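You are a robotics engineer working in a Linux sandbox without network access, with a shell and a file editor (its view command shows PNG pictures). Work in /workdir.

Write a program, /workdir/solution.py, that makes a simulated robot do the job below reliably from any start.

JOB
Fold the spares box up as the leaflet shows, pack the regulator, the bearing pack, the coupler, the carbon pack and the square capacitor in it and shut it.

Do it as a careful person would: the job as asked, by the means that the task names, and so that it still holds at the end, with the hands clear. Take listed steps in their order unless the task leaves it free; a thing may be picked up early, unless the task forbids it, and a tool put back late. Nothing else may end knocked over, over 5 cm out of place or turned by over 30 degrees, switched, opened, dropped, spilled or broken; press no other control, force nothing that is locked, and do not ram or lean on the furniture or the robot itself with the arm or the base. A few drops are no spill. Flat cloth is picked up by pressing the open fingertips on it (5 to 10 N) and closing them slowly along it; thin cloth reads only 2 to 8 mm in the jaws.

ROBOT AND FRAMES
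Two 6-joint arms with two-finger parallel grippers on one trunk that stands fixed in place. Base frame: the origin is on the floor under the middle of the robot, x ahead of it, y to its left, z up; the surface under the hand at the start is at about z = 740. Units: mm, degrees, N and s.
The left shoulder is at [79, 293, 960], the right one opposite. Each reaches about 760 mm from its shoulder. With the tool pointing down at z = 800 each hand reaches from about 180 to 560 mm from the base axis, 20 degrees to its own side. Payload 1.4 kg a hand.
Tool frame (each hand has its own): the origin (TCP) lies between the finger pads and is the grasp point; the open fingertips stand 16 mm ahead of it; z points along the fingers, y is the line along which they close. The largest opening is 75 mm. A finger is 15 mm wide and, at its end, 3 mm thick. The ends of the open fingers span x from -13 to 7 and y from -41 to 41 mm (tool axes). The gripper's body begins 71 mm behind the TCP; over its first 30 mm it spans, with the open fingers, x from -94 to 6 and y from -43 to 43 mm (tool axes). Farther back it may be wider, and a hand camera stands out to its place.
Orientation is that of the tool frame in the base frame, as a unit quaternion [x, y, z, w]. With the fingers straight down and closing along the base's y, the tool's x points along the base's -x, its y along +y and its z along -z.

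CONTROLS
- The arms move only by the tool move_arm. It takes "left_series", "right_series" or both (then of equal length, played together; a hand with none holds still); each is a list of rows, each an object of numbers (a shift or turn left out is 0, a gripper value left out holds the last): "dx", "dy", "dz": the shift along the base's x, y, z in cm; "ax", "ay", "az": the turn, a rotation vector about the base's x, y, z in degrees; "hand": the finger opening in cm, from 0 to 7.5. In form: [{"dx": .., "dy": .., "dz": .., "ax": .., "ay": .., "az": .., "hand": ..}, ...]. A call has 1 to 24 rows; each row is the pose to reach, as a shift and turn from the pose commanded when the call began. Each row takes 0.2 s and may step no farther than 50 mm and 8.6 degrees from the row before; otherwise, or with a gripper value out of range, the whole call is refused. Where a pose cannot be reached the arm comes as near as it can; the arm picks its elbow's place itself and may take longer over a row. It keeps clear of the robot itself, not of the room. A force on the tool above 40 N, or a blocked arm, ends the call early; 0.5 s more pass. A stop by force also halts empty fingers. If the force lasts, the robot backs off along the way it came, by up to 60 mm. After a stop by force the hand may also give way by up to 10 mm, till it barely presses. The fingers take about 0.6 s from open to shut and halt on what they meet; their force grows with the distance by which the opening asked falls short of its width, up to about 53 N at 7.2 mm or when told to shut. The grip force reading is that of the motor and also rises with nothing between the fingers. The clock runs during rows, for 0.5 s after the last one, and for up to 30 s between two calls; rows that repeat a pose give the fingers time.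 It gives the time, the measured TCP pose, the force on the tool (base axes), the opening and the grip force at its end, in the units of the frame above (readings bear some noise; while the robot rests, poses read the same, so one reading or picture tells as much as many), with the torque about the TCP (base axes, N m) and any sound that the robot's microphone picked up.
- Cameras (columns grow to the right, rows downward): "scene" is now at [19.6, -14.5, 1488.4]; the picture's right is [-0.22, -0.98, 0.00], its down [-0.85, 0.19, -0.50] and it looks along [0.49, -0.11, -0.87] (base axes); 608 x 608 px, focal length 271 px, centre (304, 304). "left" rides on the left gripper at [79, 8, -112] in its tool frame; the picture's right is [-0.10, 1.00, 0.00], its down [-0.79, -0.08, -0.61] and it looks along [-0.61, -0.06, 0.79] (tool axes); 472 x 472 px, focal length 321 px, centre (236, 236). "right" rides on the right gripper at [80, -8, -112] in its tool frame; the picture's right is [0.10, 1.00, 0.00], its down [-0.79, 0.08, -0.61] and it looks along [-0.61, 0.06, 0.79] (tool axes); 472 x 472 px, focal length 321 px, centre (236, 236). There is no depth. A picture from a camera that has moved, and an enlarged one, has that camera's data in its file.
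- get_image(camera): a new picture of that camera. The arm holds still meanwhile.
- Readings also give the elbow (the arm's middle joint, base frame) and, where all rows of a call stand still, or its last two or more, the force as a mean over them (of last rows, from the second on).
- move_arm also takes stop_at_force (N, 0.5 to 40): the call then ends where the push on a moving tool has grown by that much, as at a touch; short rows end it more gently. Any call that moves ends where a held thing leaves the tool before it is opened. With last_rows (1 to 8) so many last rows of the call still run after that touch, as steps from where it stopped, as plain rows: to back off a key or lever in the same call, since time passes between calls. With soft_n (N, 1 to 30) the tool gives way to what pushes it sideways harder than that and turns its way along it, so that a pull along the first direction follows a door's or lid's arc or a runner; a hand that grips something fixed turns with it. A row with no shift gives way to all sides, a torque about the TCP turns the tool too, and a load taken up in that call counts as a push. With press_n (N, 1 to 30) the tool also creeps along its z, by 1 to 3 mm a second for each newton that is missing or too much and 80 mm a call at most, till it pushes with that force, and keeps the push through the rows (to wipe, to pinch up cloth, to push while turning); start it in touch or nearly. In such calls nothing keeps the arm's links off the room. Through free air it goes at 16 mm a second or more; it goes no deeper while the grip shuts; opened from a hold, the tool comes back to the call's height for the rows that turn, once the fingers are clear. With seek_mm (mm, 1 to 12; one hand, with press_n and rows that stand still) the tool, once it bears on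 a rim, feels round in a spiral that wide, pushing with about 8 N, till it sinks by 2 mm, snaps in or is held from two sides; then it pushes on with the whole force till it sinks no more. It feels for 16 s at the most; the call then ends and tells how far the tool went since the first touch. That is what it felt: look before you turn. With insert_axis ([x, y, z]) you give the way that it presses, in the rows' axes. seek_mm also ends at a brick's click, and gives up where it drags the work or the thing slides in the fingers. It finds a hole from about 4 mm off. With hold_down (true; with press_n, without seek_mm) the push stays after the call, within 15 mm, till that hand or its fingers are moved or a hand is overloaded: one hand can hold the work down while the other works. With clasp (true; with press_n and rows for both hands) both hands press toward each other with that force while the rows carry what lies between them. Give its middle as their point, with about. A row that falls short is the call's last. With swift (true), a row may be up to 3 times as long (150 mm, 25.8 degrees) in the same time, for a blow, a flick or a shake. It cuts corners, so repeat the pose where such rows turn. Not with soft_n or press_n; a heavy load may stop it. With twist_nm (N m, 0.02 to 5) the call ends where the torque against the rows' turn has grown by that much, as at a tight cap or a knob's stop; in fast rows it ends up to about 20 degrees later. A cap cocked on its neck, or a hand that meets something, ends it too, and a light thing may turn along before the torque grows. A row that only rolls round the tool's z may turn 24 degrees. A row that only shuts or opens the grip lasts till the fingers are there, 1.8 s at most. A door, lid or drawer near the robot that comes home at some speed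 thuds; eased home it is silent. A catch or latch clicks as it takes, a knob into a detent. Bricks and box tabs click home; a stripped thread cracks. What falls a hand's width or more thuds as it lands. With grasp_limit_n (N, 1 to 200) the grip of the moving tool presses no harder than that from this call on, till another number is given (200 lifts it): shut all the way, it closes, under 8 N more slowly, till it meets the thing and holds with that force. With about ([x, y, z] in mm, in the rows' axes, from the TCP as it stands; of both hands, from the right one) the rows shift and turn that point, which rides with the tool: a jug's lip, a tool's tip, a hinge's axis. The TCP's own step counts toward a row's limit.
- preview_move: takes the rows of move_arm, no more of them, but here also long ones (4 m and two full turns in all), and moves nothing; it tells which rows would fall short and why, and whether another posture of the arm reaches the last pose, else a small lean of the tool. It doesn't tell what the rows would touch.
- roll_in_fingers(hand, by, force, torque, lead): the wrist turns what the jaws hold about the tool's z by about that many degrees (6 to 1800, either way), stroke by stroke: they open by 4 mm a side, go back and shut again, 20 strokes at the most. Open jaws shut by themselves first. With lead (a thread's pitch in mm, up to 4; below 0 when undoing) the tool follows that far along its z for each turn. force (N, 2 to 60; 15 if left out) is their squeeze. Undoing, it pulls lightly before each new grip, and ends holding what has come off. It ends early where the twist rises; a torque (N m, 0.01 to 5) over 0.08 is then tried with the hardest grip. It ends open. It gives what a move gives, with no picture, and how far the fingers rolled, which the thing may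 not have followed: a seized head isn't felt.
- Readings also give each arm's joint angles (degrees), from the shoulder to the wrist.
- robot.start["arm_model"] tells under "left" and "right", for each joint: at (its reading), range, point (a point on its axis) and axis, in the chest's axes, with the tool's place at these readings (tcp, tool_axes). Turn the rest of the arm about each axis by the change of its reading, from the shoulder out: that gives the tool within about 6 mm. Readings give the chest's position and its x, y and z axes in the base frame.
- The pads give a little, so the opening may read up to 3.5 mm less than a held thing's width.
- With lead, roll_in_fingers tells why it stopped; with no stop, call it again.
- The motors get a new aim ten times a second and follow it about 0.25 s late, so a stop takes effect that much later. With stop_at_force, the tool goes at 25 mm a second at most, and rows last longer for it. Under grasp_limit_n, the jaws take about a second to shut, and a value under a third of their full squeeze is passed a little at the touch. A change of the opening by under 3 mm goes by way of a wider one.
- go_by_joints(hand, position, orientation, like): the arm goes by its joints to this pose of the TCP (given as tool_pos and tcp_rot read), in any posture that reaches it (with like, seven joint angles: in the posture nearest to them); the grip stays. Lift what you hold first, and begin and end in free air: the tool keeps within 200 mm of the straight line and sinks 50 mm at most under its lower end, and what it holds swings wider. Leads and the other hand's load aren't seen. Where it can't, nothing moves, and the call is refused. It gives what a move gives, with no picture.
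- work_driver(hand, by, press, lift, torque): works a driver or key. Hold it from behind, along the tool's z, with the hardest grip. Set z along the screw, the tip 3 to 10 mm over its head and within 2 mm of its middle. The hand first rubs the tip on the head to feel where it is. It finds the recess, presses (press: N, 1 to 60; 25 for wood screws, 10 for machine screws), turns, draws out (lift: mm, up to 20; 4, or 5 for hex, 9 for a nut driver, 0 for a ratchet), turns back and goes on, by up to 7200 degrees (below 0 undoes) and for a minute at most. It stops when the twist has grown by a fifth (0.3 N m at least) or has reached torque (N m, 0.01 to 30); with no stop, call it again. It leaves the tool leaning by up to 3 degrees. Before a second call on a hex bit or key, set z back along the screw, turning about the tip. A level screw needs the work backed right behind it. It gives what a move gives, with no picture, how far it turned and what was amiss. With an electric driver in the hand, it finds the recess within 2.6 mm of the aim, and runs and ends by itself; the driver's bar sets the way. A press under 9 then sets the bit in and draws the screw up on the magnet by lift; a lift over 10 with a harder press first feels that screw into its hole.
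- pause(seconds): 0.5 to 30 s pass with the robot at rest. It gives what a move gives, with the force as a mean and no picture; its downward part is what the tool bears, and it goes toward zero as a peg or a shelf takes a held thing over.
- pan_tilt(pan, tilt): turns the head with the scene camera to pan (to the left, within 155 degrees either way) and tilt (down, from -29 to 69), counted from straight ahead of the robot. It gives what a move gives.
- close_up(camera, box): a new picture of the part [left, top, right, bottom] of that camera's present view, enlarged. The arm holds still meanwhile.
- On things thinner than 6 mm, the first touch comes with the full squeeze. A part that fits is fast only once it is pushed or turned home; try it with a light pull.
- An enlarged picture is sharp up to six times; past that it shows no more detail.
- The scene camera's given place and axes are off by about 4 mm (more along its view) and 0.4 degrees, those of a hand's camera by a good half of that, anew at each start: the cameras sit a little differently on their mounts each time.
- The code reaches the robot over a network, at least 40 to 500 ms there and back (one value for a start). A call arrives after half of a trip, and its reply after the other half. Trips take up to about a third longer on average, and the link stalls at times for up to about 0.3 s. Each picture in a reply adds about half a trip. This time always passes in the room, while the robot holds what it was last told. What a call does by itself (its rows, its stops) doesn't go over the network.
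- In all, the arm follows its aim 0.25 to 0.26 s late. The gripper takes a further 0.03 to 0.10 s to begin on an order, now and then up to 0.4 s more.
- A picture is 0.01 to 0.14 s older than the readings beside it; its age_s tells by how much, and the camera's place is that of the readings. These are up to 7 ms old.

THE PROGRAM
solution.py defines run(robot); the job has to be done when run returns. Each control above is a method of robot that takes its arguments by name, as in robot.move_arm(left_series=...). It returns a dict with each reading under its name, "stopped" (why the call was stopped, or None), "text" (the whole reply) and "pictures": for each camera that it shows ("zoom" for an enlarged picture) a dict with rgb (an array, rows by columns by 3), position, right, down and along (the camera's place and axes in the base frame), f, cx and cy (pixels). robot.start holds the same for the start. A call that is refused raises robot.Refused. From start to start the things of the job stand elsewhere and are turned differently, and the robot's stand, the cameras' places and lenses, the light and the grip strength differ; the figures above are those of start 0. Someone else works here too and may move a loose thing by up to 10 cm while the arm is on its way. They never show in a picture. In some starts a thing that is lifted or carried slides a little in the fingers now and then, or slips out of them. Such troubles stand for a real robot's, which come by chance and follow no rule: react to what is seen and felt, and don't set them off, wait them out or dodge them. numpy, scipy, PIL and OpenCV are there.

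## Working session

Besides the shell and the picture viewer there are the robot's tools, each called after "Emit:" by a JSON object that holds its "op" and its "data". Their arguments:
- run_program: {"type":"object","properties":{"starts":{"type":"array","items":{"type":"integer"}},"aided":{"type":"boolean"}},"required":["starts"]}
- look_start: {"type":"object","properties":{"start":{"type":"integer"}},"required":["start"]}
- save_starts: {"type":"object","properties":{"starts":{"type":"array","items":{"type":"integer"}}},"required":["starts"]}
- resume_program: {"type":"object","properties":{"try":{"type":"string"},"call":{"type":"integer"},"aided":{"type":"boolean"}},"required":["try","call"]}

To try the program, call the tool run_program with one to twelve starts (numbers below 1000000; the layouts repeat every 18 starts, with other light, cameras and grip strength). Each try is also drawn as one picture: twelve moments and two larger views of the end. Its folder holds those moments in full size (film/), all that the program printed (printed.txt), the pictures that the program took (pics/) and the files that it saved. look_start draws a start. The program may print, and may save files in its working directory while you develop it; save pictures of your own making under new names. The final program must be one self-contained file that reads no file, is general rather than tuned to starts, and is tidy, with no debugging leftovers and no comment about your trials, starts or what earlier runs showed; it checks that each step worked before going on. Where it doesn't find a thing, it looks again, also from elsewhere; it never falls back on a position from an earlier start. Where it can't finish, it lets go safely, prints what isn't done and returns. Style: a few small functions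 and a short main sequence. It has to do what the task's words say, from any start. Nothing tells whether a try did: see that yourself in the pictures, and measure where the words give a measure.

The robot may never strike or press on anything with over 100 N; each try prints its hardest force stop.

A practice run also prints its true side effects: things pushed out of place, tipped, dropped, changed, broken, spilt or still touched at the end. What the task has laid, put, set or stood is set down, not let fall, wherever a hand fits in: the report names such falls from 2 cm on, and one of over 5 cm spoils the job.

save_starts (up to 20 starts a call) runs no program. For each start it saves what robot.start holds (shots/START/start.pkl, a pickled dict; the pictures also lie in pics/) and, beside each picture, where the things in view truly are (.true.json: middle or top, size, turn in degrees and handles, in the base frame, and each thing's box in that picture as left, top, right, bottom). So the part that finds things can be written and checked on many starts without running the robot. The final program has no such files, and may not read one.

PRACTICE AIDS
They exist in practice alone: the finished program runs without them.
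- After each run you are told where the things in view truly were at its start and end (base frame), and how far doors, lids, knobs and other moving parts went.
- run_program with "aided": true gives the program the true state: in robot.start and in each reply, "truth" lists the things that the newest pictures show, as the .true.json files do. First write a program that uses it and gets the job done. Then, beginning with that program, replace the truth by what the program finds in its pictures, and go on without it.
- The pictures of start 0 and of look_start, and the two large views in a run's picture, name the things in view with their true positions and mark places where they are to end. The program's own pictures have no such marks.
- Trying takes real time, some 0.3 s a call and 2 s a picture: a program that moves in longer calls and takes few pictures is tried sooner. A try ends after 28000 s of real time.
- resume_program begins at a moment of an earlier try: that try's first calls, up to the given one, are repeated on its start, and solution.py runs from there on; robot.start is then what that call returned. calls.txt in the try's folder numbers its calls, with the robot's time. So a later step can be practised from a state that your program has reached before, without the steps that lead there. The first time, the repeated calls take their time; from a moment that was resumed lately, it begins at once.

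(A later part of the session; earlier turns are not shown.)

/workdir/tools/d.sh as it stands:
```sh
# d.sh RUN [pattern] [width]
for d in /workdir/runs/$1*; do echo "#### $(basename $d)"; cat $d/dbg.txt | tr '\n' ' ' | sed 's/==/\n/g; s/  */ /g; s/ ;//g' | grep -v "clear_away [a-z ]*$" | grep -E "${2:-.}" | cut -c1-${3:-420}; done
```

Emit:
{"op": "run_program", "data": {"starts": [42,43,44,46,49,52,71,65,55,63,68,54], "aided": true}}

```text
start 42: the program ran to its end; ended at 2209 s after 920 calls; force stops 0; side effects: none; picture: runs/094_start42/film.png
truly, at the start (base frame, mm): spares box middle [312.0, -229.0, 741.0], turned 135.0 degrees; regulator middle [481.0, -77.0, 756.0], turned 26.0 degrees; spares box inside top [311.0, -230.0, 743.0], turned 135.0 degrees; bearing pack middle [446.0, 87.0, 749.0], turned 81.0 degrees; coupler middle [699.0, -25.0, 750.0], turned 36.0 degrees; carbon pack middle [523.0, 21.0, 750.0], turned 46.0 degrees; square capacitor middle [576.0, -109.0, 757.0], turned 165.0 degrees; spares box back wall middle [238.0, -304.0, 741.0], turned to -0.0 degrees (shut 90.0, open 0.0); spares box left side middle [394.0, -310.0, 741.0], turned to 0.0 degrees (shut 90.0, open 0.0); spares box front wall middle [386.0, -153.0, 741.0], turned to -0.0 degrees (shut 90.0, open 0.0); spares box right side middle [229.0, -148.0, 741.0], turned to 0.0 degrees (shut 90.0, open 0.0); spares box wall top middle [405.0, -134.0, 741.0], turned to -0.0 degrees (shut 90.0, open 0.0); spares box left back ear middle [320.0, -385.0, 741.0], turned to 0.0 degrees (shut 90.0, open 0.0); spares box left front ear middle [469.0, -233.0, 741.0], turned to -0.0 degrees (shut 90.0, open 0.0); spares box right front ear middle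 [305.0, -71.0, 741.0], turned to -0.0 degrees (shut 90.0, open 0.0); spares box inner wall middle [424.0, -115.0, 741.0], turned to 0.0 degrees (shut 90.0, open 0.0)
truly, at the end (base frame, mm): spares box middle [465.0, -51.0, 741.0], turned 164.0 degrees; carbon pack middle [436.0, -6.0, 753.0], turned 165.0 degrees; yellow pole coil middle [101.0, -616.0, 755.0], turned -140.0 degrees; red pole coil middle [164.0, -678.0, 755.0], turned -144.0 degrees
truly, parts that move: spares box back wall turns from 90 (shut) to 0 (open) degrees: -0 at the start, -1.8 to 90.5 on the way, 87.6 at the end; spares box left side turns from 90 (shut) to 0 (open) degrees: 0 at the start, 0 to 139.1 on the way, 90.7 at the end; spares box front wall turns from 90 (shut) to 0 (open) degrees: -0 at the start, -0.1 to 90.8 on the way, 89.4 at the end; spares box right side turns from 90 (shut) to 0 (open) degrees: 0 at the start, 0 to 136.9 on the way, 89.7 at the end; spares box wall top turns from 90 (shut) to 0 (open) degrees: -0 at the start, -0 to 112.1 on the way, 82.3 at the end; spares box left back ear turns from 90 (shut) to 0 (open) degrees: 0 at the start, -6.8 to 160.4 on the way, 89.5 at the end; spares box left front ear turns from 90 (shut) to 0 (open) degrees: -0 at the start, -6.6 to 153.5 on the way, 89.6 at the end; spares box right front ear turns from 90 (shut) to 0 (open) degrees: -0 at the start, -4.8 to 156.3 on the way, 89.6 at the end
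DONE cpu 203

start 43: the program ran to its end; ended at 2272 s after 946 calls; force stops 2, the hardest at 40 N; side effects: none; picture: runs/094_start43/film.png
truly, at the start (base frame, mm): spares box middle [286.0, -194.0, 741.0], turned 116.0 degrees; regulator middle [587.0, -215.0, 756.0], turned 161.0 degrees; spares box inside top [285.0, -195.0, 743.0], turned 116.0 degrees; bearing pack middle [478.0, 105.0, 749.0], turned -82.0 degrees; coupler middle [533.0, 18.0, 750.0], turned -125.0 degrees; carbon pack middle [401.0, 28.0, 750.0], turned 179.0 degrees; square capacitor middle [338.0, 58.0, 757.0], turned 3.0 degrees; spares box right front ear middle [332.0, -43.0, 741.0], turned to -0.0 degrees (shut 90.0, open 0.0); spares box right side middle [235.0, -90.0, 741.0], turned to 0.0 degrees (shut 90.0, open 0.0); spares box front wall middle [381.0, -147.0, 741.0], turned to -0.0 degrees (shut 90.0, open 0.0); spares box wall top middle [406.0, -135.0, 741.0], turned to -0.0 degrees (shut 90.0, open 0.0); spares box back wall middle [191.0, -240.0, 741.0], turned to -0.0 degrees (shut 90.0, open 0.0); spares box left side middle [337.0, -298.0, 741.0], turned to 0.0 degrees (shut 90.0, open 0.0); spares box inner wall middle [430.0, -123.0, 741.0], turned to 0.0 degrees (shut 90.0, open 0.0); spares box left front ear middle [433.0, -250.0, 741.0], turned to -0.0 degrees (shut 90.0, open 0.0); spares box left back ear middle [242.0, -344.0, 741.0], turned to 0.0 degrees (shut 90.0, open 0.0)
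truly, at the end (base frame, mm): spares box middle [399.0, -159.0, 741.0], turned 26.0 degrees; regulator middle [339.0, -137.0, 759.0], turned 115.0 degrees; spares box inside top [399.0, -158.0, 743.0], turned 26.0 degrees; coupler middle [145.0, -547.0, 750.0], turned 90.0 degrees; carbon pack middle [676.0, -171.0, 750.0], turned 180.0 degrees; square capacitor middle [662.0, -254.0, 757.0], turned -94.0 degrees; spares box lid flap middle [284.0, 79.0, 841.0], turned to 70.3 degrees (shut 90.0, open 0.0); leaflet middle [415.0, -470.0, 873.0], turned -135.0 degrees; spares box right lid wing middle [394.0, 51.0, 810.0], turned to 91.4 degrees (shut 90.0, open 0.0); spares box lid middle [314.0, 17.0, 791.0], turned to -1.5 degrees (shut 90.0, open 0.0); spares box left side middle [317.0, -199.0, 766.0], turned to 90.1 degrees (shut 90.0, open 0.0); red pole coil middle [93.0, -678.0, 755.0], turned -144.0 degrees; spares box left lid wing middle [240.0, -24.0, 809.0], turned to 96.9 degrees (shut 90.0, open 0.0)
truly, parts that move: spares box right front ear turns from 90 (shut) to 0 (open) degrees: -0 at the start, -4.9 to 164.6 on the way, 89.6 at the end; spares box right side turns from 90 (shut) to 0 (open) degrees: 0 at the start, 0 to 136.9 on the way, 88.8 at the end; spares box front wall turns from 90 (shut) to 0 (open) degrees: -0 at the start, -0 to 94.1 on the way, 89.5 at the end; spares box wall top turns from 90 (shut) to 0 (open) degrees: -0 at the start, -0.1 to 106.3 on the way, 81.6 at the end; spares box back wall turns from 90 (shut) to 0 (open) degrees: -0 at the start, -1.7 to 67.4 on the way, 24.5 at the end; spares box left side turns from 90 (shut) to 0 (open) degrees: 0 at the start, 0 to 138.5 on the way, 90.1 at the end; spares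 box inner wall turns from 90 (shut) to 0 (open) degrees: 0 at the start, 0 to 109.2 on the way, 97.4 at the end; spares box left front ear turns from 90 (shut) to 0 (open) degrees: -0 at the start, -8.3 to 150.3 on the way, 89.6 at the end
END pack_parts cpu 269

start 44: the program ran to its end; ended at 2100 s after 784 calls; force stops 0; side effects: none; picture: runs/094_start44/film.png
truly, at the start (base frame, mm): spares box middle [359.0, -240.0, 741.0], turned 143.0 degrees; regulator middle [460.0, 32.0, 756.0], turned -64.0 degrees; spares box inside top [358.0, -242.0, 743.0], turned 143.0 degrees; bearing pack middle [530.0, -60.0, 749.0], turned 123.0 degrees; coupler middle [645.0, -119.0, 750.0], turned -136.0 degrees; carbon pack middle [618.0, 67.0, 750.0], turned 40.0 degrees; square capacitor middle [667.0, -9.0, 757.0], turned 34.0 degrees; spares box right side middle [266.0, -171.0, 741.0], turned to 0.0 degrees (shut 90.0, open 0.0); spares box front wall middle [422.0, -155.0, 741.0], turned to -0.0 degrees (shut 90.0, open 0.0); spares box back wall middle [296.0, -325.0, 741.0], turned to -0.0 degrees (shut 90.0, open 0.0); spares box right back ear middle [203.0, -255.0, 741.0], turned to 0.0 degrees (shut 90.0, open 0.0); spares box right front ear middle [330.0, -85.0, 741.0], turned to -0.0 degrees (shut 90.0, open 0.0); spares box wall top middle [438.0, -133.0, 741.0], turned to -0.0 degrees (shut 90.0, open 0.0); spares box left side middle [452.0, -309.0, 741.0], turned to 0.0 degrees (shut 90.0, open 0.0); spares box inner wall middle [455.0, -112.0, 741.0], turned to 0.0 degrees (shut 90.0, open 0.0); spares box left back ear middle [388.0, -394.0, 741.0], turned to 0.0 degrees (shut 90.0, open 0.0)
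truly, at the end (base frame, mm): spares box middle [322.0, -291.0, 741.0], turned -26.0 degrees; regulator middle [621.0, -195.0, 756.0], turned -85.0 degrees; spares box inside top [323.0, -289.0, 743.0], turned -26.0 degrees; bearing pack middle [562.0, 99.0, 749.0], turned 123.0 degrees; coupler middle [645.0, -119.0, 750.0], turned -136.0 degrees; carbon pack middle [618.0, 67.0, 750.0], turned 40.0 degrees; square capacitor middle [667.0, -9.0, 757.0], turned 34.0 degrees; spares box wall top middle [288.0, -361.0, 790.0], turned to 83.8 degrees (shut 90.0, open 0.0); spares box front wall middle [287.0, -364.0, 766.0], turned to 89.4 degrees (shut 90.0, open 0.0); spares box inner wall middle [290.0, -358.0, 767.0], turned to 95.3 degrees (shut 90.0, open 0.0); spares box left side middle [240.0, -251.0, 766.0], turned to 90.9 degrees (shut 90.0, open 0.0); yellow pole coil middle [172.0, -616.0, 755.0], turned -140.0 degrees; spares box right side middle [405.0, -330.0, 766.0], turned to 89.3 degrees (shut 90.0, open 0.0); red pole coil middle [234.0, -678.0, 755.0], turned -144.0 degrees; spares box left back ear middle [299.0, -191.0, 765.0], turned to 86.3 degrees (shut 90.0, open 0.0); blue pole coil middle [117.0, -671.0, 755.0], turned -129.0 degrees
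truly, parts that move: spares box right side turns from 90 (shut) to 0 (open) degrees: 0 at the start, 0 to 141 on the way, 89.3 at the end; spares box front wall turns from 90 (shut) to 0 (open) degrees: -0 at the start, -0.1 to 90.8 on the way, 89.4 at the end; spares box back wall turns from 90 (shut) to 0 (open) degrees: -0 at the start, -1.8 to 67.5 on the way, 23.5 at the end; spares box right back ear turns from 90 (shut) to 0 (open) degrees: 0 at the start, -13.5 to 159.1 on the way, 88.3 at the end; spares box right front ear turns from 90 (shut) to 0 (open) degrees: -0 at the start, -13.5 to 151.5 on the way, 89.6 at the end; spares box wall top turns from 90 (shut) to 0 (open) degrees: -0 at the start, -0.1 to 106.2 on the way, 83.8 at the end; spares box left side turns from 90 (shut) to 0 (open) degrees: 0 at the start, 0 to 140.3 on the way, 90.9 at the end; spares box inner wall turns from 90 (shut) to 0 (open) degrees: 0 at the start, -0.1 to 105.8 on the way, 95.3 at the end
END pack_parts cpu 186

start 46: the program ran to its end; ended at 1961 s after 872 calls; force stops 0; side effects: none; picture: runs/094_start46/film.png
truly, at the start (base frame, mm): spares box middle [331.0, -257.0, 741.0], turned 150.0 degrees; regulator middle [460.0, 14.0, 756.0], turned -110.0 degrees; spares box inside top [330.0, -259.0, 743.0], turned 150.0 degrees; bearing pack middle [515.0, 163.0, 749.0], turned 37.0 degrees; coupler middle [527.0, 77.0, 750.0], turned -37.0 degrees; carbon pack middle [543.0, -181.0, 750.0], turned 49.0 degrees; square capacitor middle [296.0, -30.0, 757.0], turned -84.0 degrees; spares box left side middle [431.0, -316.0, 741.0], turned to 0.0 degrees (shut 90.0, open 0.0); spares box front wall middle [385.0, -166.0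, 741.0], turned to -0.0 degrees (shut 90.0, open 0.0); spares box back wall middle [278.0, -349.0, 741.0], turned to -0.0 degrees (shut 90.0, open 0.0); spares box right side middle [231.0, -199.0, 741.0], turned to 0.0 degrees (shut 90.0, open 0.0); spares box wall top middle [398.0, -142.0, 741.0], turned to -0.0 degrees (shut 90.0, open 0.0); spares box left front ear middle [485.0, -223.0, 741.0], turned to -0.0 degrees (shut 90.0, open 0.0); spares box left back ear middle [378.0, -406.0, 741.0], turned to 0.0 degrees (shut 90.0, open 0.0); spares box right front ear middle [286.0, -106.0, 741.0], turned to -0.0 degrees (shut 90.0, open 0.0); spares box inner wall middle [412.0, -119.0, 741.0], turned to 0.0 degrees (shut 90.0, open 0.0)
truly, at the end (base frame, mm): spares box middle [319.0, -185.0, 741.0], turned 5.0 degrees; regulator middle [273.0, -146.0, 759.0], turned -176.0 degrees; spares box inside top [319.0, -184.0, 743.0], turned 5.0 degrees; bearing pack middle [278.0, -221.0, 752.0], turned -84.0 degrees; coupler middle [319.0, -178.0, 753.0], turned -165.0 degrees; carbon pack middle [367.0, -222.0, 753.0], turned 94.0 degrees; square capacitor middle [366.0, -142.0, 760.0], turned -85.0 degrees; spares box wall top middle [325.0, -264.0, 790.0], turned to 84.4 degrees (shut 90.0, open 0.0); spares box left front ear middle [263.0, -268.0, 765.0], turned to 89.6 degrees (shut 90.0, open 0.0); spares box front wall middle [326.0, -267.0, 766.0], turned to 89.4 degrees (shut 90.0, open 0.0); yellow pole coil middle [66.0, -580.0, 755.0], turned -140.0 degrees; spares box inner wall middle [325.0, -260.0, 767.0], turned to 94.7 degrees (shut 90.0, open 0.0); spares box lid flap middle [325.0, -255.0, 767.0], turned to 86.0 degrees (shut 90.0, open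 0.0); red pole coil middle [128.0, -643.0, 755.0], turned -144.0 degrees; spares box left side middle [228.0, -193.0, 766.0], turned to 90.1 degrees (shut 90.0, open 0.0); spares box left lid wing middle [233.0, -188.0, 769.0], turned to 93.4 degrees (shut 90.0, open 0.0)
truly, parts that move: spares box left side turns from 90 (shut) to 0 (open) degrees: 0 at the start, 0 to 142.9 on the way, 90.1 at the end; spares box front wall turns from 90 (shut) to 0 (open) degrees: -0 at the start, -0.1 to 90.8 on the way, 89.4 at the end; spares box back wall turns from 90 (shut) to 0 (open) degrees: -0 at the start, -1.7 to 90.5 on the way, 87.5 at the end; spares box right side turns from 90 (shut) to 0 (open) degrees: 0 at the start, 0 to 136.7 on the way, 89.6 at the end; spares box wall top turns from 90 (shut) to 0 (open) degrees: -0 at the start, -0.1 to 116.1 on the way, 84.4 at the end; spares box left front ear turns from 90 (shut) to 0 (open) degrees: -0 at the start, -14.2 to 148 on the way, 89.6 at the end; spares box left back ear turns from 90 (shut) to 0 (open) degrees: 0 at the start, -14.4 to 159.8 on the way, 89.4 at the end; spares box right front ear turns from 90 (shut) to 0 (open) degrees: -0 at the start, -4.6 to 169.7 on the way, 89.6 at the end
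DONE cpu 217

start 49: the program ran to its end; ended at 2320 s after 921 calls; force stops 1, the hardest at 40 N; side effects: none; picture: runs/094_start49/film.png
truly, at the start (base frame, mm): spares box middle [360.0, -249.0, 741.0], turned 106.0 degrees; regulator middle [484.0, 112.0, 756.0], turned -60.0 degrees; spares box inside top [359.0, -250.0, 743.0], turned 106.0 degrees; bearing pack middle [667.0, -133.0, 749.0], turned -138.0 degrees; coupler middle [689.0, -18.0, 750.0], turned -136.0 degrees; carbon pack middle [454.0, 15.0, 750.0], turned -94.0 degrees; square capacitor middle [616.0, -204.0, 757.0], turned 68.0 degrees; spares box back wall middle [259.0, -278.0, 741.0], turned to -0.0 degrees (shut 90.0, open 0.0); spares box left side middle [392.0, -361.0, 741.0], turned to 0.0 degrees (shut 90.0, open 0.0); spares box front wall middle [462.0, -221.0, 741.0], turned to -0.0 degrees (shut 90.0, open 0.0); spares box right side middle [329.0, -138.0, 741.0], turned to 0.0 degrees (shut 90.0, open 0.0); spares box left back ear middle [290.0, -389.0, 741.0], turned to 0.0 degrees (shut 90.0, open 0.0); spares box right back ear middle [228.0, -167.0, 741.0], turned to 0.0 degrees (shut 90.0, open 0.0); spares box wall top middle [489.0, -213.0, 741.0], turned to -0.0 degrees (shut 90.0, open 0.0); spares box left front ear middle [495.0, -331.0, 741.0], turned to -0.0 degrees (shut 90.0, open 0.0); spares box right front ear middle [433.0, -109.0, 741.0], turned to -0.0 degrees (shut 90.0, open 0.0)
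truly, at the end (base frame, mm): spares box middle [416.0, -23.0, 741.0], turned 176.0 degrees; carbon pack middle [370.0, 20.0, 753.0], turned -94.0 degrees; yellow pole coil middle [101.0, -616.0, 755.0], turned -140.0 degrees; red pole coil middle [164.0, -678.0, 755.0], turned -144.0 degrees; spares box wall top middle [422.0, 55.0, 790.0], turned to 83.2 degrees (shut 90.0, open 0.0)
truly, parts that move: spares box back wall turns from 90 (shut) to 0 (open) degrees: -0 at the start, -1.6 to 90.5 on the way, 87.5 at the end; spares box left side turns from 90 (shut) to 0 (open) degrees: 0 at the start, 0 to 139.7 on the way, 89.6 at the end; spares box front wall turns from 90 (shut) to 0 (open) degrees: -0 at the start, -0 to 92 on the way, 89.4 at the end; spares box right side turns from 90 (shut) to 0 (open) degrees: 0 at the start, 0 to 136.7 on the way, 90.7 at the end; spares box left back ear turns from 90 (shut) to 0 (open) degrees: 0 at the start, -10.8 to 154.8 on the way, 89.4 at the end; spares box right back ear turns from 90 (shut) to 0 (open) degrees: 0 at the start, -4.6 to 156.1 on the way, 89.5 at the end; spares box wall top turns from 90 (shut) to 0 (open) degrees: -0 at the start, -0 to 111.8 on the way, 83.2 at the end; spares box left front ear turns from 90 (shut) to 0 (open) degrees: -0 at the start, -10.8 to 154 on the way, 89.6 at the end
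DONE cpu 266

start 52: the program ran to its end; ended at 2105 s after 826 calls; force stops 0; side effects: none; picture: runs/094_start52/film.png
truly, at the start (base frame, mm): spares box middle [369.0, -113.0, 741.0], turned 104.0 degrees; regulator middle [482.0, 88.0, 756.0], turned 113.0 degrees; spares box inside top [367.0, -113.0, 743.0], turned 104.0 degrees; bearing pack middle [609.0, 59.0, 749.0], turned 83.0 degrees; coupler middle [648.0, -115.0, 750.0], turned 22.0 degrees; carbon pack middle [581.0, 200.0, 750.0], turned 9.0 degrees; square capacitor middle [693.0, 4.0, 757.0], turned 114.0 degrees; spares box back wall middle [266.0, -139.0, 741.0], turned to -0.0 degrees (shut 90.0, open 0.0); spares box right back ear middle [238.0, -27.0, 741.0], turned to 0.0 degrees (shut 90.0, open 0.0); spares box right side middle [340.0, -1.0, 741.0], turned to 0.0 degrees (shut 90.0, open 0.0); spares box left back ear middle [295.0, -250.0, 741.0], turned to 0.0 degrees (shut 90.0, open 0.0); spares box left side middle [397.0, -225.0, 741.0], turned to 0.0 degrees (shut 90.0, open 0.0); spares box lid middle [169.0, -163.0, 741.0], turned to 0.0 degrees (shut 90.0, open 0.0); spares box front wall middle [471.0, -87.0, 741.0], turned to -0.0 degrees (shut 90.0, open 0.0); spares box right front ear middle [445.0, 25.0, 741.0], turned to -0.0 degrees (shut 90.0, open 0.0); spares box right lid wing middle [140.0, -62.0, 741.0], turned to 0.0 degrees (shut 90.0, open 0.0)
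truly, at the end (base frame, mm): spares box middle [396.0, -102.0, 741.0], turned 15.0 degrees; regulator middle [343.0, -72.0, 759.0], turned -163.0 degrees; spares box inside top [396.0, -100.0, 743.0], turned 15.0 degrees; bearing pack middle [361.0, -142.0, 752.0], turned 15.0 degrees; coupler middle [397.0, -100.0, 753.0], turned 7.0 degrees; carbon pack middle [449.0, -122.0, 753.0], turned -75.0 degrees; square capacitor middle [433.0, -48.0, 760.0], turned 105.0 degrees; yellow pole coil middle [172.0, -545.0, 755.0], turned -140.0 degrees; red pole coil middle [234.0, -607.0, 755.0], turned -144.0 degrees; blue pole coil middle [117.0, -600.0, 755.0], turned -129.0 degrees; red pole coil middle [179.0, -662.0, 755.0], turned -127.0 degrees; yellow pole coil middle [297.0, -669.0, 755.0], turned -135.0 degrees
truly, parts that move: spares box back wall turns from 90 (shut) to 0 (open) degrees: -0 at the start, -1.9 to 90.5 on the way, 89.7 at the end; spares box right back ear turns from 90 (shut) to 0 (open) degrees: 0 at the start, -6.1 to 150.7 on the way, 90 at the end; spares box right side turns from 90 (shut) to 0 (open) degrees: 0 at the start, 0 to 138.6 on the way, 89 at the end; spares box left back ear turns from 90 (shut) to 0 (open) degrees: 0 at the start, -5.8 to 150 on the way, 89.6 at the end; spares box left side turns from 90 (shut) to 0 (open) degrees: 0 at the start, 0 to 137.3 on the way, 89.5 at the end; spares box lid turns from 90 (shut) to 0 (open) degrees: 0 at the start, -3 to 92.8 on the way, 92.8 at the end; spares box front wall turns from 90 (shut) to 0 (open) degrees: -0 at the start, -0.1 to 91.2 on the way, 89.4 at the end; spares box right front ear turns from 90 (shut) to 0 (open) degrees: -0 at the start, -6 to 155.6 on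 the way, 89.6 at the end
DONE cpu 178

start 71: the program ran to its end; ended at 2109 s after 978 calls; force stops 0; side effects: none; picture: runs/094_start71/film.png
truly, at the start (base frame, mm): spares box middle [384.0, -181.0, 741.0], turned 141.0 degrees; regulator middle [672.0, 33.0, 756.0], turned -40.0 degrees; spares box inside top [383.0, -182.0, 743.0], turned 141.0 degrees; bearing pack middle [467.0, 43.0, 749.0], turned 160.0 degrees; coupler middle [583.0, -45.0, 750.0], turned 137.0 degrees; carbon pack middle [682.0, -113.0, 750.0], turned -57.0 degrees; square capacitor middle [349.0, 13.0, 757.0], turned -161.0 degrees; spares box right front ear middle [363.0, -25.0, 741.0], turned to -0.0 degrees (shut 90.0, open 0.0); spares box right side middle [294.0, -108.0, 741.0], turned to 0.0 degrees (shut 90.0, open 0.0); spares box right back ear middle [228.0, -189.0, 741.0], turned to 0.0 degrees (shut 90.0, open 0.0); spares box back wall middle [317.0, -263.0, 741.0], turned to -0.0 degrees (shut 90.0, open 0.0); spares box right lid wing middle [170.0, -276.0, 741.0], turned to 0.0 degrees (shut 90.0, open 0.0); spares box inner wall middle [485.0, -57.0, 741.0], turned to 0.0 degrees (shut 90.0, open 0.0); spares box front wall middle [451.0, -99.0, 741.0], turned to -0.0 degrees (shut 90.0, open 0.0); spares box wall top middle [468.0, -78.0, 741.0], turned to -0.0 degrees (shut 90.0, open 0.0); spares box lid middle [253.0, -340.0, 741.0], turned to 0.0 degrees (shut 90.0, open 0.0)
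truly, at the end (base frame, mm): spares box middle [332.0, -105.0, 741.0], turned -168.0 degrees; spares box inside top [333.0, -107.0, 743.0], turned -168.0 degrees; yellow pole coil middle [101.0, -616.0, 755.0], turned -140.0 degrees; spares box right back ear middle [286.0, -195.0, 766.0], turned to 89.5 degrees (shut 90.0, open 0.0)
truly, parts that move: spares box right front ear turns from 90 (shut) to 0 (open) degrees: -0 at the start, -6.5 to 167.4 on the way, 89.6 at the end; spares box right side turns from 90 (shut) to 0 (open) degrees: 0 at the start, 0 to 137.6 on the way, 89.5 at the end; spares box right back ear turns from 90 (shut) to 0 (open) degrees: 0 at the start, -6.5 to 164.7 on the way, 89.5 at the end; spares box back wall turns from 90 (shut) to 0 (open) degrees: -0 at the start, -1.5 to 90.5 on the way, 88.7 at the end; spares box right lid wing turns from 90 (shut) to 0 (open) degrees: 0 at the start, 0 to 161.6 on the way, 95.8 at the end; spares box inner wall turns from 90 (shut) to 0 (open) degrees: 0 at the start, -0.1 to 111.6 on the way, 95.9 at the end; spares box front wall turns from 90 (shut) to 0 (open) degrees: -0 at the start, -0.1 to 91.8 on the way, 89.4 at the end; spares box wall top turns from 90 (shut) to 0 (open) degrees: -0 at the start, -0.1 to 110.6 on the way, 83.1 at the end
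DONE cpu 196

start 65: the program ran to its end; ended at 2125 s after 945 calls; force stops 0; side effects: none; picture: runs/094_start65/film.png
truly, at the start (base frame, mm): spares box middle [426.0, -128.0, 741.0], turned 157.0 degrees; regulator middle [594.0, -36.0, 758.0], turned -60.0 degrees; spares box inside top [426.0, -130.0, 743.0], turned 157.0 degrees; bearing pack middle [527.0, 163.0, 749.0], turned 126.0 degrees; coupler middle [687.0, 18.0, 750.0], turned -49.0 degrees; carbon pack middle [639.0, -129.0, 750.0], turned 124.0 degrees; square capacitor middle [619.0, 102.0, 757.0], turned -25.0 degrees; spares box right back ear middle [279.0, -180.0, 741.0], turned to 0.0 degrees (shut 90.0, open 0.0); spares box right front ear middle [362.0, 16.0, 741.0], turned to -0.0 degrees (shut 90.0, open 0.0); spares box right side middle [320.0, -83.0, 741.0], turned to -0.0 degrees (shut 90.0, open 0.0); spares box back wall middle [385.0, -226.0, 741.0], turned to -0.0 degrees (shut 90.0, open 0.0); spares box right lid wing middle [248.0, -280.0, 741.0], turned to 0.0 degrees (shut 90.0, open 0.0); spares box lid middle [346.0, -318.0, 741.0], turned to 0.0 degrees (shut 90.0, open 0.0); spares box inner wall middle [489.0, 19.0, 741.0], turned to 0.0 degrees (shut 90.0, open 0.0); spares box wall top middle [478.0, -6.0, 741.0], turned to 0.0 degrees (shut 90.0, open 0.0); spares box front wall middle [468.0, -31.0, 741.0], turned to -0.0 degrees (shut 90.0, open 0.0)
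truly, at the end (base frame, mm): spares box middle [338.0, -103.0, 741.0], turned -168.0 degrees; spares box inside top [338.0, -105.0, 743.0], turned -168.0 degrees; yellow pole coil middle [137.0, -580.0, 755.0], turned -140.0 degrees; red pole coil middle [199.0, -643.0, 755.0], turned -144.0 degrees; blue pole coil middle [82.0, -635.0, 755.0], turned -129.0 degrees; red pole coil middle [144.0, -698.0, 755.0], turned -127.0 degrees; yellow pole coil middle [261.0, -705.0, 755.0], turned -135.0 degrees; spares box right back ear middle [291.0, -194.0, 766.0], turned to 89.5 degrees (shut 90.0, open 0.0)
truly, parts that move: spares box right back ear turns from 90 (shut) to 0 (open) degrees: 0 at the start, -10.3 to 167.6 on the way, 89.5 at the end; spares box right front ear turns from 90 (shut) to 0 (open) degrees: -0 at the start, -10.3 to 156 on the way, 89.6 at the end; spares box right side turns from 90 (shut) to 0 (open) degrees: -0 at the start, -0 to 139.5 on the way, 89.6 at the end; spares box back wall turns from 90 (shut) to 0 (open) degrees: -0 at the start, -1.4 to 90.5 on the way, 88.5 at the end; spares box right lid wing turns from 90 (shut) to 0 (open) degrees: 0 at the start, 0 to 158.6 on the way, 93.6 at the end; spares box lid turns from 90 (shut) to 0 (open) degrees: 0 at the start, -3.1 to 94 on the way, 94 at the end; spares box inner wall turns from 90 (shut) to 0 (open) degrees: 0 at the start, 0 to 109.9 on the way, 95.2 at the end; spares box wall top turns from 90 (shut) to 0 (open) degrees: 0 at the start, 0 to 108.6 on the way, 83.9 at the end
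DONE cpu 193

start 55: the program ran to its end; ended at 2071 s after 897 calls; force stops 1, the hardest at 40 N; side effects: none; picture: runs/094_start55/film.png
truly, at the start (base frame, mm): spares box middle [404.0, 148.0, 741.0], turned -156.0 degrees; regulator middle [249.0, 387.0, 756.0], turned 84.0 degrees; spares box inside top [404.0, 147.0, 743.0], turned -156.0 degrees; bearing pack middle [390.0, 407.0, 749.0], turned 67.0 degrees; coupler middle [367.0, 589.0, 750.0], turned -158.0 degrees; carbon pack middle [457.0, 584.0, 750.0], turned -24.0 degrees; square capacitor middle [427.0, 492.0, 757.0], turned -147.0 degrees; spares box right side middle [298.0, 101.0, 741.0], turned to 0.0 degrees (shut 90.0, open 0.0); spares box right back ear middle [342.0, 5.0, 741.0], turned to 0.0 degrees (shut 90.0, open 0.0); spares box inner wall middle [338.0, 294.0, 741.0], turned to 0.0 degrees (shut 90.0, open 0.0); spares box wall top middle [349.0, 270.0, 741.0], turned to -0.0 degrees (shut 90.0, open 0.0); spares box right front ear middle [254.0, 199.0, 741.0], turned to -0.0 degrees (shut 90.0, open 0.0); spares box right lid wing middle [393.0, -86.0, 741.0], turned to 0.0 degrees (shut 90.0, open 0.0); spares box back wall middle [447.0, 52.0, 741.0], turned to -0.0 degrees (shut 90.0, open 0.0); spares box front wall middle [360.0, 245.0, 741.0], turned to -0.0 degrees (shut 90.0, open 0.0); spares box left front ear middle [465.0, 293.0, 741.0], turned to -0.0 degrees (shut 90.0, open 0.0)
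truly, at the end (base frame, mm): spares box middle [468.0, 120.0, 741.0], turned 149.0 degrees; carbon pack middle [445.0, 172.0, 753.0], turned -31.0 degrees; yellow pole coil middle [507.0, -264.0, 755.0], turned -95.0 degrees; blue pole coil middle [507.0, -342.0, 755.0], turned -84.0 degrees
truly, parts that move: spares box right side turns from 90 (shut) to 0 (open) degrees: 0 at the start, 0 to 140.4 on the way, 89.6 at the end; spares box right back ear turns from 90 (shut) to 0 (open) degrees: 0 at the start, -12.3 to 165.7 on the way, 90.6 at the end; spares box inner wall turns from 90 (shut) to 0 (open) degrees: 0 at the start, 0 to 109.9 on the way, 96.7 at the end; spares box wall top turns from 90 (shut) to 0 (open) degrees: -0 at the start, -0.1 to 109.8 on the way, 82.3 at the end; spares box right front ear turns from 90 (shut) to 0 (open) degrees: -0 at the start, -12.3 to 153.7 on the way, 89.6 at the end; spares box right lid wing turns from 90 (shut) to 0 (open) degrees: 0 at the start, 0 to 164.6 on the way, 98.5 at the end; spares box back wall turns from 90 (shut) to 0 (open) degrees: -0 at the start, -1.5 to 90.5 on the way, 87.5 at the end; spares box front wall turns from 90 (shut) to 0 (open) degrees: -0 at the start, -0.1 to 91.3 on the way, 89.4 at the end
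DONE cpu 164

start 63: the program ran to its end; ended at 995 s after 382 calls; force stops 1, the hardest at 40 N; side effects: none; picture: runs/094_start63/film.png
truly, at the start (base frame, mm): spares box middle [270.0, -163.0, 741.0], turned 172.0 degrees; regulator middle [673.0, -111.0, 756.0], turned -20.0 degrees; spares box inside top [269.0, -165.0, 743.0], turned 172.0 degrees; bearing pack middle [558.0, -21.0, 749.0], turned 1.0 degrees; coupler middle [499.0, -57.0, 750.0], turned 131.0 degrees; carbon pack middle [686.0, 62.0, 750.0], turned -29.0 degrees; square capacitor middle [516.0, 206.0, 757.0], turned 76.0 degrees; spares box left side middle [384.0, -180.0, 741.0], turned to 0.0 degrees (shut 90.0, open 0.0); spares box left back ear middle [369.0, -284.0, 741.0], turned to 0.0 degrees (shut 90.0, open 0.0); spares box left front ear middle [399.0, -74.0, 741.0], turned to -0.0 degrees (shut 90.0, open 0.0); spares box inner wall middle [293.0, -5.0, 741.0], turned to 0.0 degrees (shut 90.0, open 0.0); spares box front wall middle [285.0, -59.0, 741.0], turned to -0.0 degrees (shut 90.0, open 0.0); spares box back wall middle [254.0, -268.0, 741.0], turned to -0.0 degrees (shut 90.0, open 0.0); spares box wall top middle [289.0, -31.0, 741.0], turned to -0.0 degrees (shut 90.0, open 0.0); leaflet middle [541.0, -368.0, 873.0], turned -129.0 degrees; spares box left lid wing middle [344.0, -386.0, 741.0], turned to 0.0 degrees (shut 90.0, open 0.0)
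truly, at the end (base frame, mm): spares box middle [251.0, -141.0, 742.0], turned 175.0 degrees; regulator middle [673.0, -111.0, 756.0], turned -20.0 degrees; spares box inside top [250.0, -142.0, 743.0], turned 175.0 degrees; bearing pack middle [440.0, 163.0, 749.0], turned -34.0 degrees; coupler middle [556.0, 113.0, 750.0], turned 127.0 degrees; carbon pack middle [686.0, 62.0, 750.0], turned -29.0 degrees; square capacitor middle [516.0, 206.0, 757.0], turned 76.0 degrees; spares box lid flap middle [225.0, -442.0, 742.0], turned to 0.0 degrees (shut 90.0, open 0.0); spares box lid middle [233.0, -346.0, 741.0], turned to 0.0 degrees (shut 90.0, open 0.0); yellow pole coil middle [101.0, -545.0, 755.0], turned -140.0 degrees; red pole coil middle [164.0, -607.0, 755.0], turned -144.0 degrees; spares box left lid wing middle [338.0, -358.0, 742.0], turned to 0.6 degrees (shut 90.0, open 0.0); blue pole coil middle [46.0, -600.0, 755.0], turned -129.0 degrees; spares box back wall middle [242.0, -246.0, 742.0], turned to -0.0 degrees (shut 90.0, open 0.0); yellow pole coil middle [226.0, -669.0, 755.0], turned -135.0 degrees; red pole coil middle [108.0, -662.0, 755.0], turned -127.0 degrees
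truly, parts that move: spares box left side turns from 90 (shut) to 0 (open) degrees: 0 at the start, -0.1 to 66 on the way, 35 at the end; spares box left back ear turns from 90 (shut) to 0 (open) degrees: 0 at the start, 0 to 0.1 on the way, 0 at the end; spares box left front ear turns from 90 (shut) to 0 (open) degrees: -0 at the start, -0 to 0.2 on the way, 0.1 at the end; spares box inner wall turns from 90 (shut) to 0 (open) degrees: 0 at the start, -0.1 to 0 on the way, -0.1 at the end; spares box front wall turns from 90 (shut) to 0 (open) degrees: -0 at the start, -0 to 0.8 on the way, 0.5 at the end; spares box back wall turns from 90 (shut) to 0 (open) degrees: -0 at the start, -0.1 to 1.1 on the way, -0 at the end; spares box wall top turns from 90 (shut) to 0 (open) degrees: -0 at the start, -0.1 to -0 on the way, -0.1 at the end; spares box left lid wing turns from 90 (shut) to 0 (open) degrees: 0 at the start, 0 to 0.7 on the way, 0.6 at the end
END fold_sides cpu 355

start 68: the program ran to its end; ended at 2488 s after 963 calls; force stops 0; side effects: none; picture: runs/094_start68/film.png
truly, at the start (base frame, mm): spares box middle [300.0, -248.0, 741.0], turned 145.0 degrees; regulator middle [441.0, 86.0, 756.0], turned 101.0 degrees; spares box inside top [299.0, -250.0, 743.0], turned 145.0 degrees; bearing pack middle [506.0, 18.0, 749.0], turned -5.0 degrees; coupler middle [531.0, 113.0, 750.0], turned -92.0 degrees; carbon pack middle [675.0, -10.0, 750.0], turned 106.0 degrees; square capacitor middle [539.0, -152.0, 757.0], turned 40.0 degrees; spares box front wall middle [361.0, -162.0, 741.0], turned to -0.0 degrees (shut 90.0, open 0.0); spares box right front ear middle [268.0, -94.0, 741.0], turned to -0.0 degrees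 (shut 90.0, open 0.0); spares box wall top middle [377.0, -139.0, 741.0], turned to -0.0 degrees (shut 90.0, open 0.0); spares box inner wall middle [392.0, -117.0, 741.0], turned to 0.0 degrees (shut 90.0, open 0.0); spares box left front ear middle [456.0, -227.0, 741.0], turned to -0.0 degrees (shut 90.0, open 0.0); spares box left side middle [394.0, -315.0, 741.0], turned to 0.0 degrees (shut 90.0, open 0.0); spares box right side middle [205.0, -181.0, 741.0], turned to 0.0 degrees (shut 90.0, open 0.0); spares box back wall middle [239.0, -334.0, 741.0], turned to -0.0 degrees (shut 90.0, open 0.0); spares box left back ear middle [333.0, -401.0, 741.0], turned to 0.0 degrees (shut 90.0, open 0.0)
truly, at the end (base frame, mm): spares box middle [441.0, -49.0, 741.0], turned 167.0 degrees; carbon pack middle [401.0, -3.0, 753.0], turned 78.0 degrees; yellow pole coil middle [101.0, -616.0, 755.0], turned -140.0 degrees; red pole coil middle [164.0, -678.0, 755.0], turned -144.0 degrees
truly, parts that move: spares box front wall turns from 90 (shut) to 0 (open) degrees: -0 at the start, -0.1 to 91.3 on the way, 89.4 at the end; spares box right front ear turns from 90 (shut) to 0 (open) degrees: -0 at the start, -9.8 to 156.1 on the way, 89.6 at the end; spares box wall top turns from 90 (shut) to 0 (open) degrees: -0 at the start, -0 to 108.6 on the way, 83.7 at the end; spares box inner wall turns from 90 (shut) to 0 (open) degrees: 0 at the start, -0.1 to 110.6 on the way, 95.3 at the end; spares box left front ear turns from 90 (shut) to 0 (open) degrees: -0 at the start, -5 to 157.8 on the way, 89.6 at the end; spares box left side turns from 90 (shut) to 0 (open) degrees: 0 at the start, 0 to 137 on the way, 89.5 at the end; spares box right side turns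 from 90 (shut) to 0 (open) degrees: 0 at the start, 0 to 139.2 on the way, 89.9 at the end; spares box back wall turns from 90 (shut) to 0 (open) degrees: -0 at the start, -1.8 to 90.5 on the way, 87.4 at the end
DONE cpu 244

start 54: the program ran to its end; ended at 2085 s after 809 calls; force stops 0; side effects: none; picture: runs/094_start54/film.png
truly, at the start (base frame, mm): spares box middle [326.0, -203.0, 741.0], turned 116.0 degrees; regulator middle [687.0, -154.0, 756.0], turned 138.0 degrees; spares box inside top [325.0, -204.0, 743.0], turned 116.0 degrees; bearing pack middle [620.0, 15.0, 749.0], turned 155.0 degrees; coupler middle [550.0, 172.0, 750.0], turned -149.0 degrees; carbon pack middle [649.0, 89.0, 750.0], turned 154.0 degrees; square capacitor middle [391.0, 28.0, 757.0], turned -9.0 degrees; spares box front wall middle [421.0, -156.0, 741.0], turned to -0.0 degrees (shut 90.0, open 0.0); spares box left side middle [378.0, -306.0, 741.0], turned to 0.0 degrees (shut 90.0, open 0.0); spares box back wall middle [231.0, -250.0, 741.0], turned to -0.0 degrees (shut 90.0, open 0.0); spares box right side middle [275.0, -99.0, 741.0], turned to 0.0 degrees (shut 90.0, open 0.0); spares box wall top middle [445.0, -143.0, 741.0], turned to -0.0 degrees (shut 90.0, open 0.0); spares box left front ear middle [474.0, -258.0, 741.0], turned to -0.0 degrees (shut 90.0, open 0.0); spares box left back ear middle [283.0, -353.0, 741.0], turned to 0.0 degrees (shut 90.0, open 0.0); spares box inner wall middle [469.0, -131.0, 741.0], turned to 0.0 degrees (shut 90.0, open 0.0); spares box right front ear middle [371.0, -52.0, 741.0], turned to -0.0 degrees (shut 90.0, open 0.0)
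truly, at the end (base frame, mm): spares box middle [319.0, -122.0, 741.0], turned -5.0 degrees; regulator middle [281.0, -71.0, 759.0], turned 86.0 degrees; spares box inside top [319.0, -121.0, 743.0], turned -5.0 degrees; bearing pack middle [267.0, -149.0, 752.0], turned 88.0 degrees; coupler middle [320.0, -122.0, 753.0], turned 156.0 degrees; carbon pack middle [360.0, -160.0, 753.0], turned 85.0 degrees; square capacitor middle [370.0, -87.0, 760.0], turned -95.0 degrees; yellow pole coil middle [137.0, -580.0, 755.0], turned -140.0 degrees; red pole coil middle [199.0, -643.0, 755.0], turned -144.0 degrees; blue pole coil middle [81.0, -635.0, 755.0], turned -129.0 degrees; spares box wall top middle [312.0, -201.0, 790.0], turned to 84.4 degrees (shut 90.0, open 0.0); spares box left front ear middle [250.0, -195.0, 765.0], turned to 89.6 degrees (shut 90.0, open 0.0); red pole coil middle [144.0, -698.0, 755.0], turned -127.0 degrees; spares box front wall middle [312.0, -204.0, 766.0], turned to 89.4 degrees (shut 90.0, open 0.0); leaflet middle [545.0, -468.0, 873.0], turned -117.0 degrees; yellow pole coil middle [261.0, -705.0, 755.0], turned -135.0 degrees
truly, parts that move: spares box front wall turns from 90 (shut) to 0 (open) degrees: -0 at the start, -0.1 to 91.2 on the way, 89.4 at the end; spares box left side turns from 90 (shut) to 0 (open) degrees: 0 at the start, 0 to 136.3 on the way, 91.4 at the end; spares box back wall turns from 90 (shut) to 0 (open) degrees: -0 at the start, -1.6 to 90.5 on the way, 87.5 at the end; spares box right side turns from 90 (shut) to 0 (open) degrees: 0 at the start, 0 to 136.9 on the way, 89.9 at the end; spares box wall top turns from 90 (shut) to 0 (open) degrees: -0 at the start, -0 to 108.6 on the way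, 84.4 at the end; spares box left front ear turns from 90 (shut) to 0 (open) degrees: -0 at the start, -3.6 to 162.2 on the way, 89.6 at the end; spares box left back ear turns from 90 (shut) to 0 (open) degrees: 0 at the start, -3.6 to 155.9 on the way, 89.5 at the end; spares box inner wall turns from 90 (shut) to 0 (open) degrees: 0 at the start, 0 to 101.1 on the way, 94.7 at the end
DONE cpu 181
```

```bash
cd /workdir; python3 tools/sum.py 094 | cut -c1-900; cat tools/g.sh
```

```text
## 094_start42  41clear:r , 54clear:sc , 67clear:bp , 81clear:cp , 95raise:ls 24,36,62,82, 178raise:rs 22>,36,63,81, 272push:rfe 87>, 297push:lbe 90, 313push:lfe 87>, 339push:rbe 88>>, 374bow:fw 27>, 395snap:wt 65>, 435raise:fw 39, 462roll:wt 82cc, 524bow:bw 28>, 547grab:lf 43~, 571grab:llw 44>~, 606grab:rlw 44>, 640squee:lf 71>>, 678squee:rlw 91,99, 718squee:llw 94>, 748pack:r >, 764pack:bp >, 781pack:c >,>,>, 829pack:cp >, 847pack:sc >J,>>, 879shut:l 95>~, FINAL bw:88 fw:89 iw:97 lbe:90 lfe:90 llw:94 ls:91 l:95 lf:85 rbe:89 rfe:90 rlw:98 rs:90 wt:82 
## 094_start43  40clear:cp , 54clear:sc , 69clear:c , 83clear:bp ,, 110raise:rs 16,35,63,81, 196raise:ls 19,35,64,72,82, 300push:lfe 85>, 326push:rfe 92, 344push:lbe 86, 359push:rbe , 359clear:c , 373clear:cp , 387clear:sc >>>, 423bow:fw >>, 448clear:bp , 464clear:r , 477clear:c >>, 500snap:wt 62>, 539raise:fw 48, 573roll:wt 82cc, 650bow:bw 28>, 671grab:lf 45, 696grab:llw 44>>, 738grab:rlw 44>, 772squee:lf 70, 795squee:rlw 92, 817squee:llw 87,97>, 866pack:r >,>, 898pack:bp >>>>J!A!,>>U!A!,>>U!A!, END pack_parts FINAL bw:24 fw:90 iw:97 lbe:85 lfe:90 llw:97 ls:90 l:-2 lf:70 rbe:86 rfe:90 rlw:91 rs:89 wt:82 
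## 094_start44  42clear:bp , 55clear:r , 69raise:rs 19,20,27,35,62,80,84, 213raise:ls 18,37,67,84, 298push:lbe 87>, 322push:lfe 89, 341push:rfe 85>, 364push:rbe 90>>~, 395bow:fw 27>, 416snap:wt 62>, 453raise:fw 45, 481roll:wt 83cc, 533bow:bw 27>, 555grab:lf 45, 578grab:llw 46>, 610grab:rlw 45>~, 643squee:lf 65>, 673squee:rlw 66>,94, 727squee:llw 83>,95>>>!A!, END pack_parts FINAL bw:24 fw:89 iw:95 lbe:86 lfe:90 llw:95 ls:91 l:-2 lf:63 rbe:88 rfe:90 rlw:94 rs:89 wt:84 
## 094_start46  42clear:cp , 55clear:sc , 67clear:r , 80raise:ls 24,30,30R~,38,70,85, 198raise:rs 25>,52,80, 271push:lbe 90, 287push:lfe 83>, 312push:rfe 95, 327push:rbe 88>>, 358bow:fw 28>, 380snap:wt 66>, 417raise:fw 38, 442roll:wt 84cc, 497bow:bw 28>>, 526grab:lf 45, 550grab:llw 44>, 584grab:rlw 44>, 617squee:lf 78>~, 649squee:rlw 89>~,98, 700squee:llw 94>>, 740pack:r >, 757pack:bp >, 775pack:c >J,>, 807pack:cp >, 824pack:sc >>, 841shut:l 94~, FINAL bw:88 fw:89 iw:95 lbe:89 lfe:90 llw:93 ls:90 l:94 lf:86 rbe:89 rfe:90 rlw:96 rs:90 wt:84 
## 094_start49  42clear:sc , 56clear:cp , 69clear:r J,, 98raise:ls 23,43,83, 162raise:rs 21F,42,73,81, 252push:lfe 87>>, 285push:rfe 86>, 311push:rbe 87>, 337push:lbe 86>>, 369bow:fw 29>, 389snap:wt 65>~, 427raise:fw 46~, 459roll:wt 82>~cc, 533bow:bw 28, 548grab:lf 44, 576grab:llw 45>, 610grab:rlw 44>, 647squee:lf 76, 667squee:rlw 88~, 687squee:llw 90~,97, 731squee:rlw 99, 751squee:lf 78>, 781pack:r >, 799pack:bp >, 816pack:c >,>, 849pack:cp >, 865pack:sc >>, 883shut:l 94>~, FINAL bw:88 fw:89 iw:96 lbe:89 lfe:90 llw:96 ls:90 l:94 lf:86 rbe:90 rfe:90 rlw:98 rs:91 wt:83 
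## 094_start52  42clear:r , 55raise:ls 20,42,81, 117raise:rs 25,33,57,82, 204push:rfe 87, 218push:lbe 84>, 242push:lfe 87, 260push:rbe 85>>~, 293bow:fw 26>, 314snap:wt 64>, 354raise:fw 29,40, 409roll:wt 85cc, 458bow:bw 27>, 479grab:rlw 46, 502grab:lf 43, 527grab:llw 45>>~, 569squee:lf 67>~, 601squee:rlw 90>~, 633squee:llw 50~,96>~, 685pack:r >~, 701pack:bp >~, 717pack:c >~, 734pack:cp >~, 752pack:sc >~,>>~, 785shut:l 92>~, FINAL bw:90 fw:89 iw:92 lbe:90 lfe:90 llw:96 ls:90 l:93 lf:87 rbe:90 rfe:90 rlw:90 rs:89 wt:87 
## 094_start54  42clear:sc , 55raise:ls 24,51,80, 119raise:rs 21,38,69,81, 207push:lfe 93>, 231push:lbe 88, 245push:rfe 88>, 268push:rbe 88>>, 301bow:fw 27>, 326snap:wt 63, 360raise:fw 41, 388roll:wt 83cc, 439bow:bw 27>, 461grab:lf 45, 485grab:rlw 45>, 519grab:llw 45>>>, 572squee:lf 77, 594squee:rlw 80>,97, 648squee:llw 92>~, 680pack:r >,>, 711pack:bp >, 727pack:c >, 745pack:cp >, 762pack:sc >>, 779shut:l 94~, FINAL bw:88 fw:89 iw:95 lbe:90 lfe:90 llw:92 ls:91 l:94 lf:85 rbe:89 rfe:90 rlw:97 rs:90 wt:84 
## 094_start55  47raise:rs 5,21,36,65,83, 164raise:ls 18>,30,55,70,82, 285push:lfe 88, 301push:rbe 93>, 324push:lbe 88, 341push:rfe 87>, 367bow:fw 22, 378snap:wt 64, 410raise:fw 27,39, 467roll:wt 80cc, 529bow:bw 28>, 550grab:lf 44, 574grab:rlw 45>, 609grab:llw 44>, 644squee:lf 77>, 675squee:rlw 92,99, 715squee:llw 81,99, 755pack:r >, 772pack:bp >J,>, 801pack:c >, 817pack:cp >,>, 849pack:sc >>, 865shut:l 92~, FINAL bw:88 fw:89 iw:97 lbe:89 lfe:90 llw:99 ls:90 l:92 lf:88 rbe:91 rfe:90 rlw:98 rs:90 wt:82 
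## 094_start63  41clear:c , 55clear:bp , 68raise:ls 16,26F~,10,27~,12~,36~,13,33,33, 262clear:cp >, 285raise:ls 32,32, 308clear:cp >, 330raise:ls 12, 330clear:cp >>!A!, 356raise:ls 35, 356clear:cp >N, 357raise:ls 35, 357clear:cp >N, 358raise:ls 35, 358clear:cp >N, 359raise:ls 35, 359clear:cp >N, 360raise:ls 35, 360clear:cp >N, 361raise:ls 35, 361clear:cp >N, 362raise:ls 35, 362clear:cp >N, 363raise:ls 35, 363clear:cp >N, 364raise:ls 35, 364clear:cp >N, 365raise:ls 35, 365clear:cp >N, 366raise:ls 35, 366clear:cp >N, 367raise:ls 35, 367clear:cp >>N!A!, 369raise:ls 35, 369clear:cp >N, 370raise:ls 35, 370clear:cp >N, 371raise:ls 35, 371clear:cp >N, 372raise:ls 35, 372clear:cp >N, 373raise:ls 35, 373clear:cp >N, 374raise:ls 35, 374clear:cp >N, 375raise:ls 35, 375clear:cp >N, 376raise:ls 35, 376clear:cp >N, 377raise:ls 35, 377clear:cp >N, 378raise:ls 35, 378clear:cp >N, 379raise:ls 35, 379clea
## 094_start65  42clear:r , 56clear:cp J,, 83raise:rs 3,18,36,64,80,83, 220raise:ls 14>,14,32,63,82, 338push:rfe 87, 353push:lbe 85, 367push:rbe 94>, 391push:lfe 87>~, 415bow:fw 24>, 436snap:wt 63, 464raise:fw 40~, 492roll:wt 83cc, 543bow:bw 25, 556grab:lf 43, 581grab:rlw 44>, 614grab:llw 44>>, 656squee:lf 71>, 685squee:rlw 72,95>~, 738squee:llw 87>,96>~, 804pack:r >, 820pack:bp >, 836pack:c >,>, 868pack:cp >, 886pack:sc >>, 904shut:l 94>~, FINAL bw:88 fw:89 iw:95 lbe:90 lfe:90 llw:95 ls:90 l:94 lf:86 rbe:90 rfe:90 rlw:94 rs:90 wt:84 
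## 094_start68  41clear:sc , 54clear:bp , 67clear:r , 81raise:ls 17,33,62,81, 164raise:rs 15>,26,46,71,81,82, 297push:rfe 88>, 320push:lbe 86, 336push:lfe 90, 353push:rbe , 353clear:sc , 367clear:cp >>>>, 406bow:fw 27>, 431snap:wt 63>, 469raise:fw 45, 497roll:wt 83cc, 544bow:bw 28>, 567grab:lf 46>~, 600grab:rlw 45~, 625grab:llw 45>, 658squee:lf 75>, 688squee:rlw 76,91,97, 750squee:llw 91,98>>, 810pack:r >, 825pack:bp >, 841pack:c >U,>, 872pack:cp >,>, 904pack:sc >>, 922shut:l 93>~, FINAL bw:87 fw:89 iw:95 lbe:89 lfe:90 llw:98 ls:90 l:93 lf:87 rbe:89 rfe:90 rlw:97 rs:90 wt:84 
## 094_start71  42clear:sc , 56clear:bp , 71clear:c , 85raise:rs 10,28,59,81, 175raise:ls 16,25,40,81, 258push:lbe 84, 272push:lfe 87, 289push:rfe 94>, 312push:rbe 92>, 335bow:fw 26>, 354snap:wt 64>, 391raise:fw 41, 421roll:wt 82cc, 485bow:bw 25, 500grab:lf 43, 527grab:rlw 43>, 565grab:llw 44>>, 612squee:lf 43W~,72>>, 657squee:rlw 90,97, 699squee:llw 94>~, 732pack:r >,>U,>, 775pack:bp >, 791pack:c >U,>M,>U,>M,>M,>U,>, 894pack:cp >,>, 926pack:sc >>, 946shut:l 94~, FINAL bw:89 fw:89 iw:96 lbe:90 lfe:90 llw:93 ls:90 l:94 lf:86 rbe:90 rfe:90 rlw:96 rs:90 wt:83 
# g.sh RUN n0 n1 [width]
sh /workdir/tools/d.sh $1 . 3000 | sed -E 's/ F\[[^]]*\]//g; s/\[[0-9]+\] grab w/w/g; s/RESULT //g; s/\(the readings.*measured one//; s/ [lr][fb]e[-0-9]+>[-0-9]+//g; s/<[0-9]+ k(0.[7-9]|1.0)>//g' | awk -F'[][]' -v a=$2 -v b=$3 '$2>=a && $2<=b' | cut -c1-${4:-600}
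```

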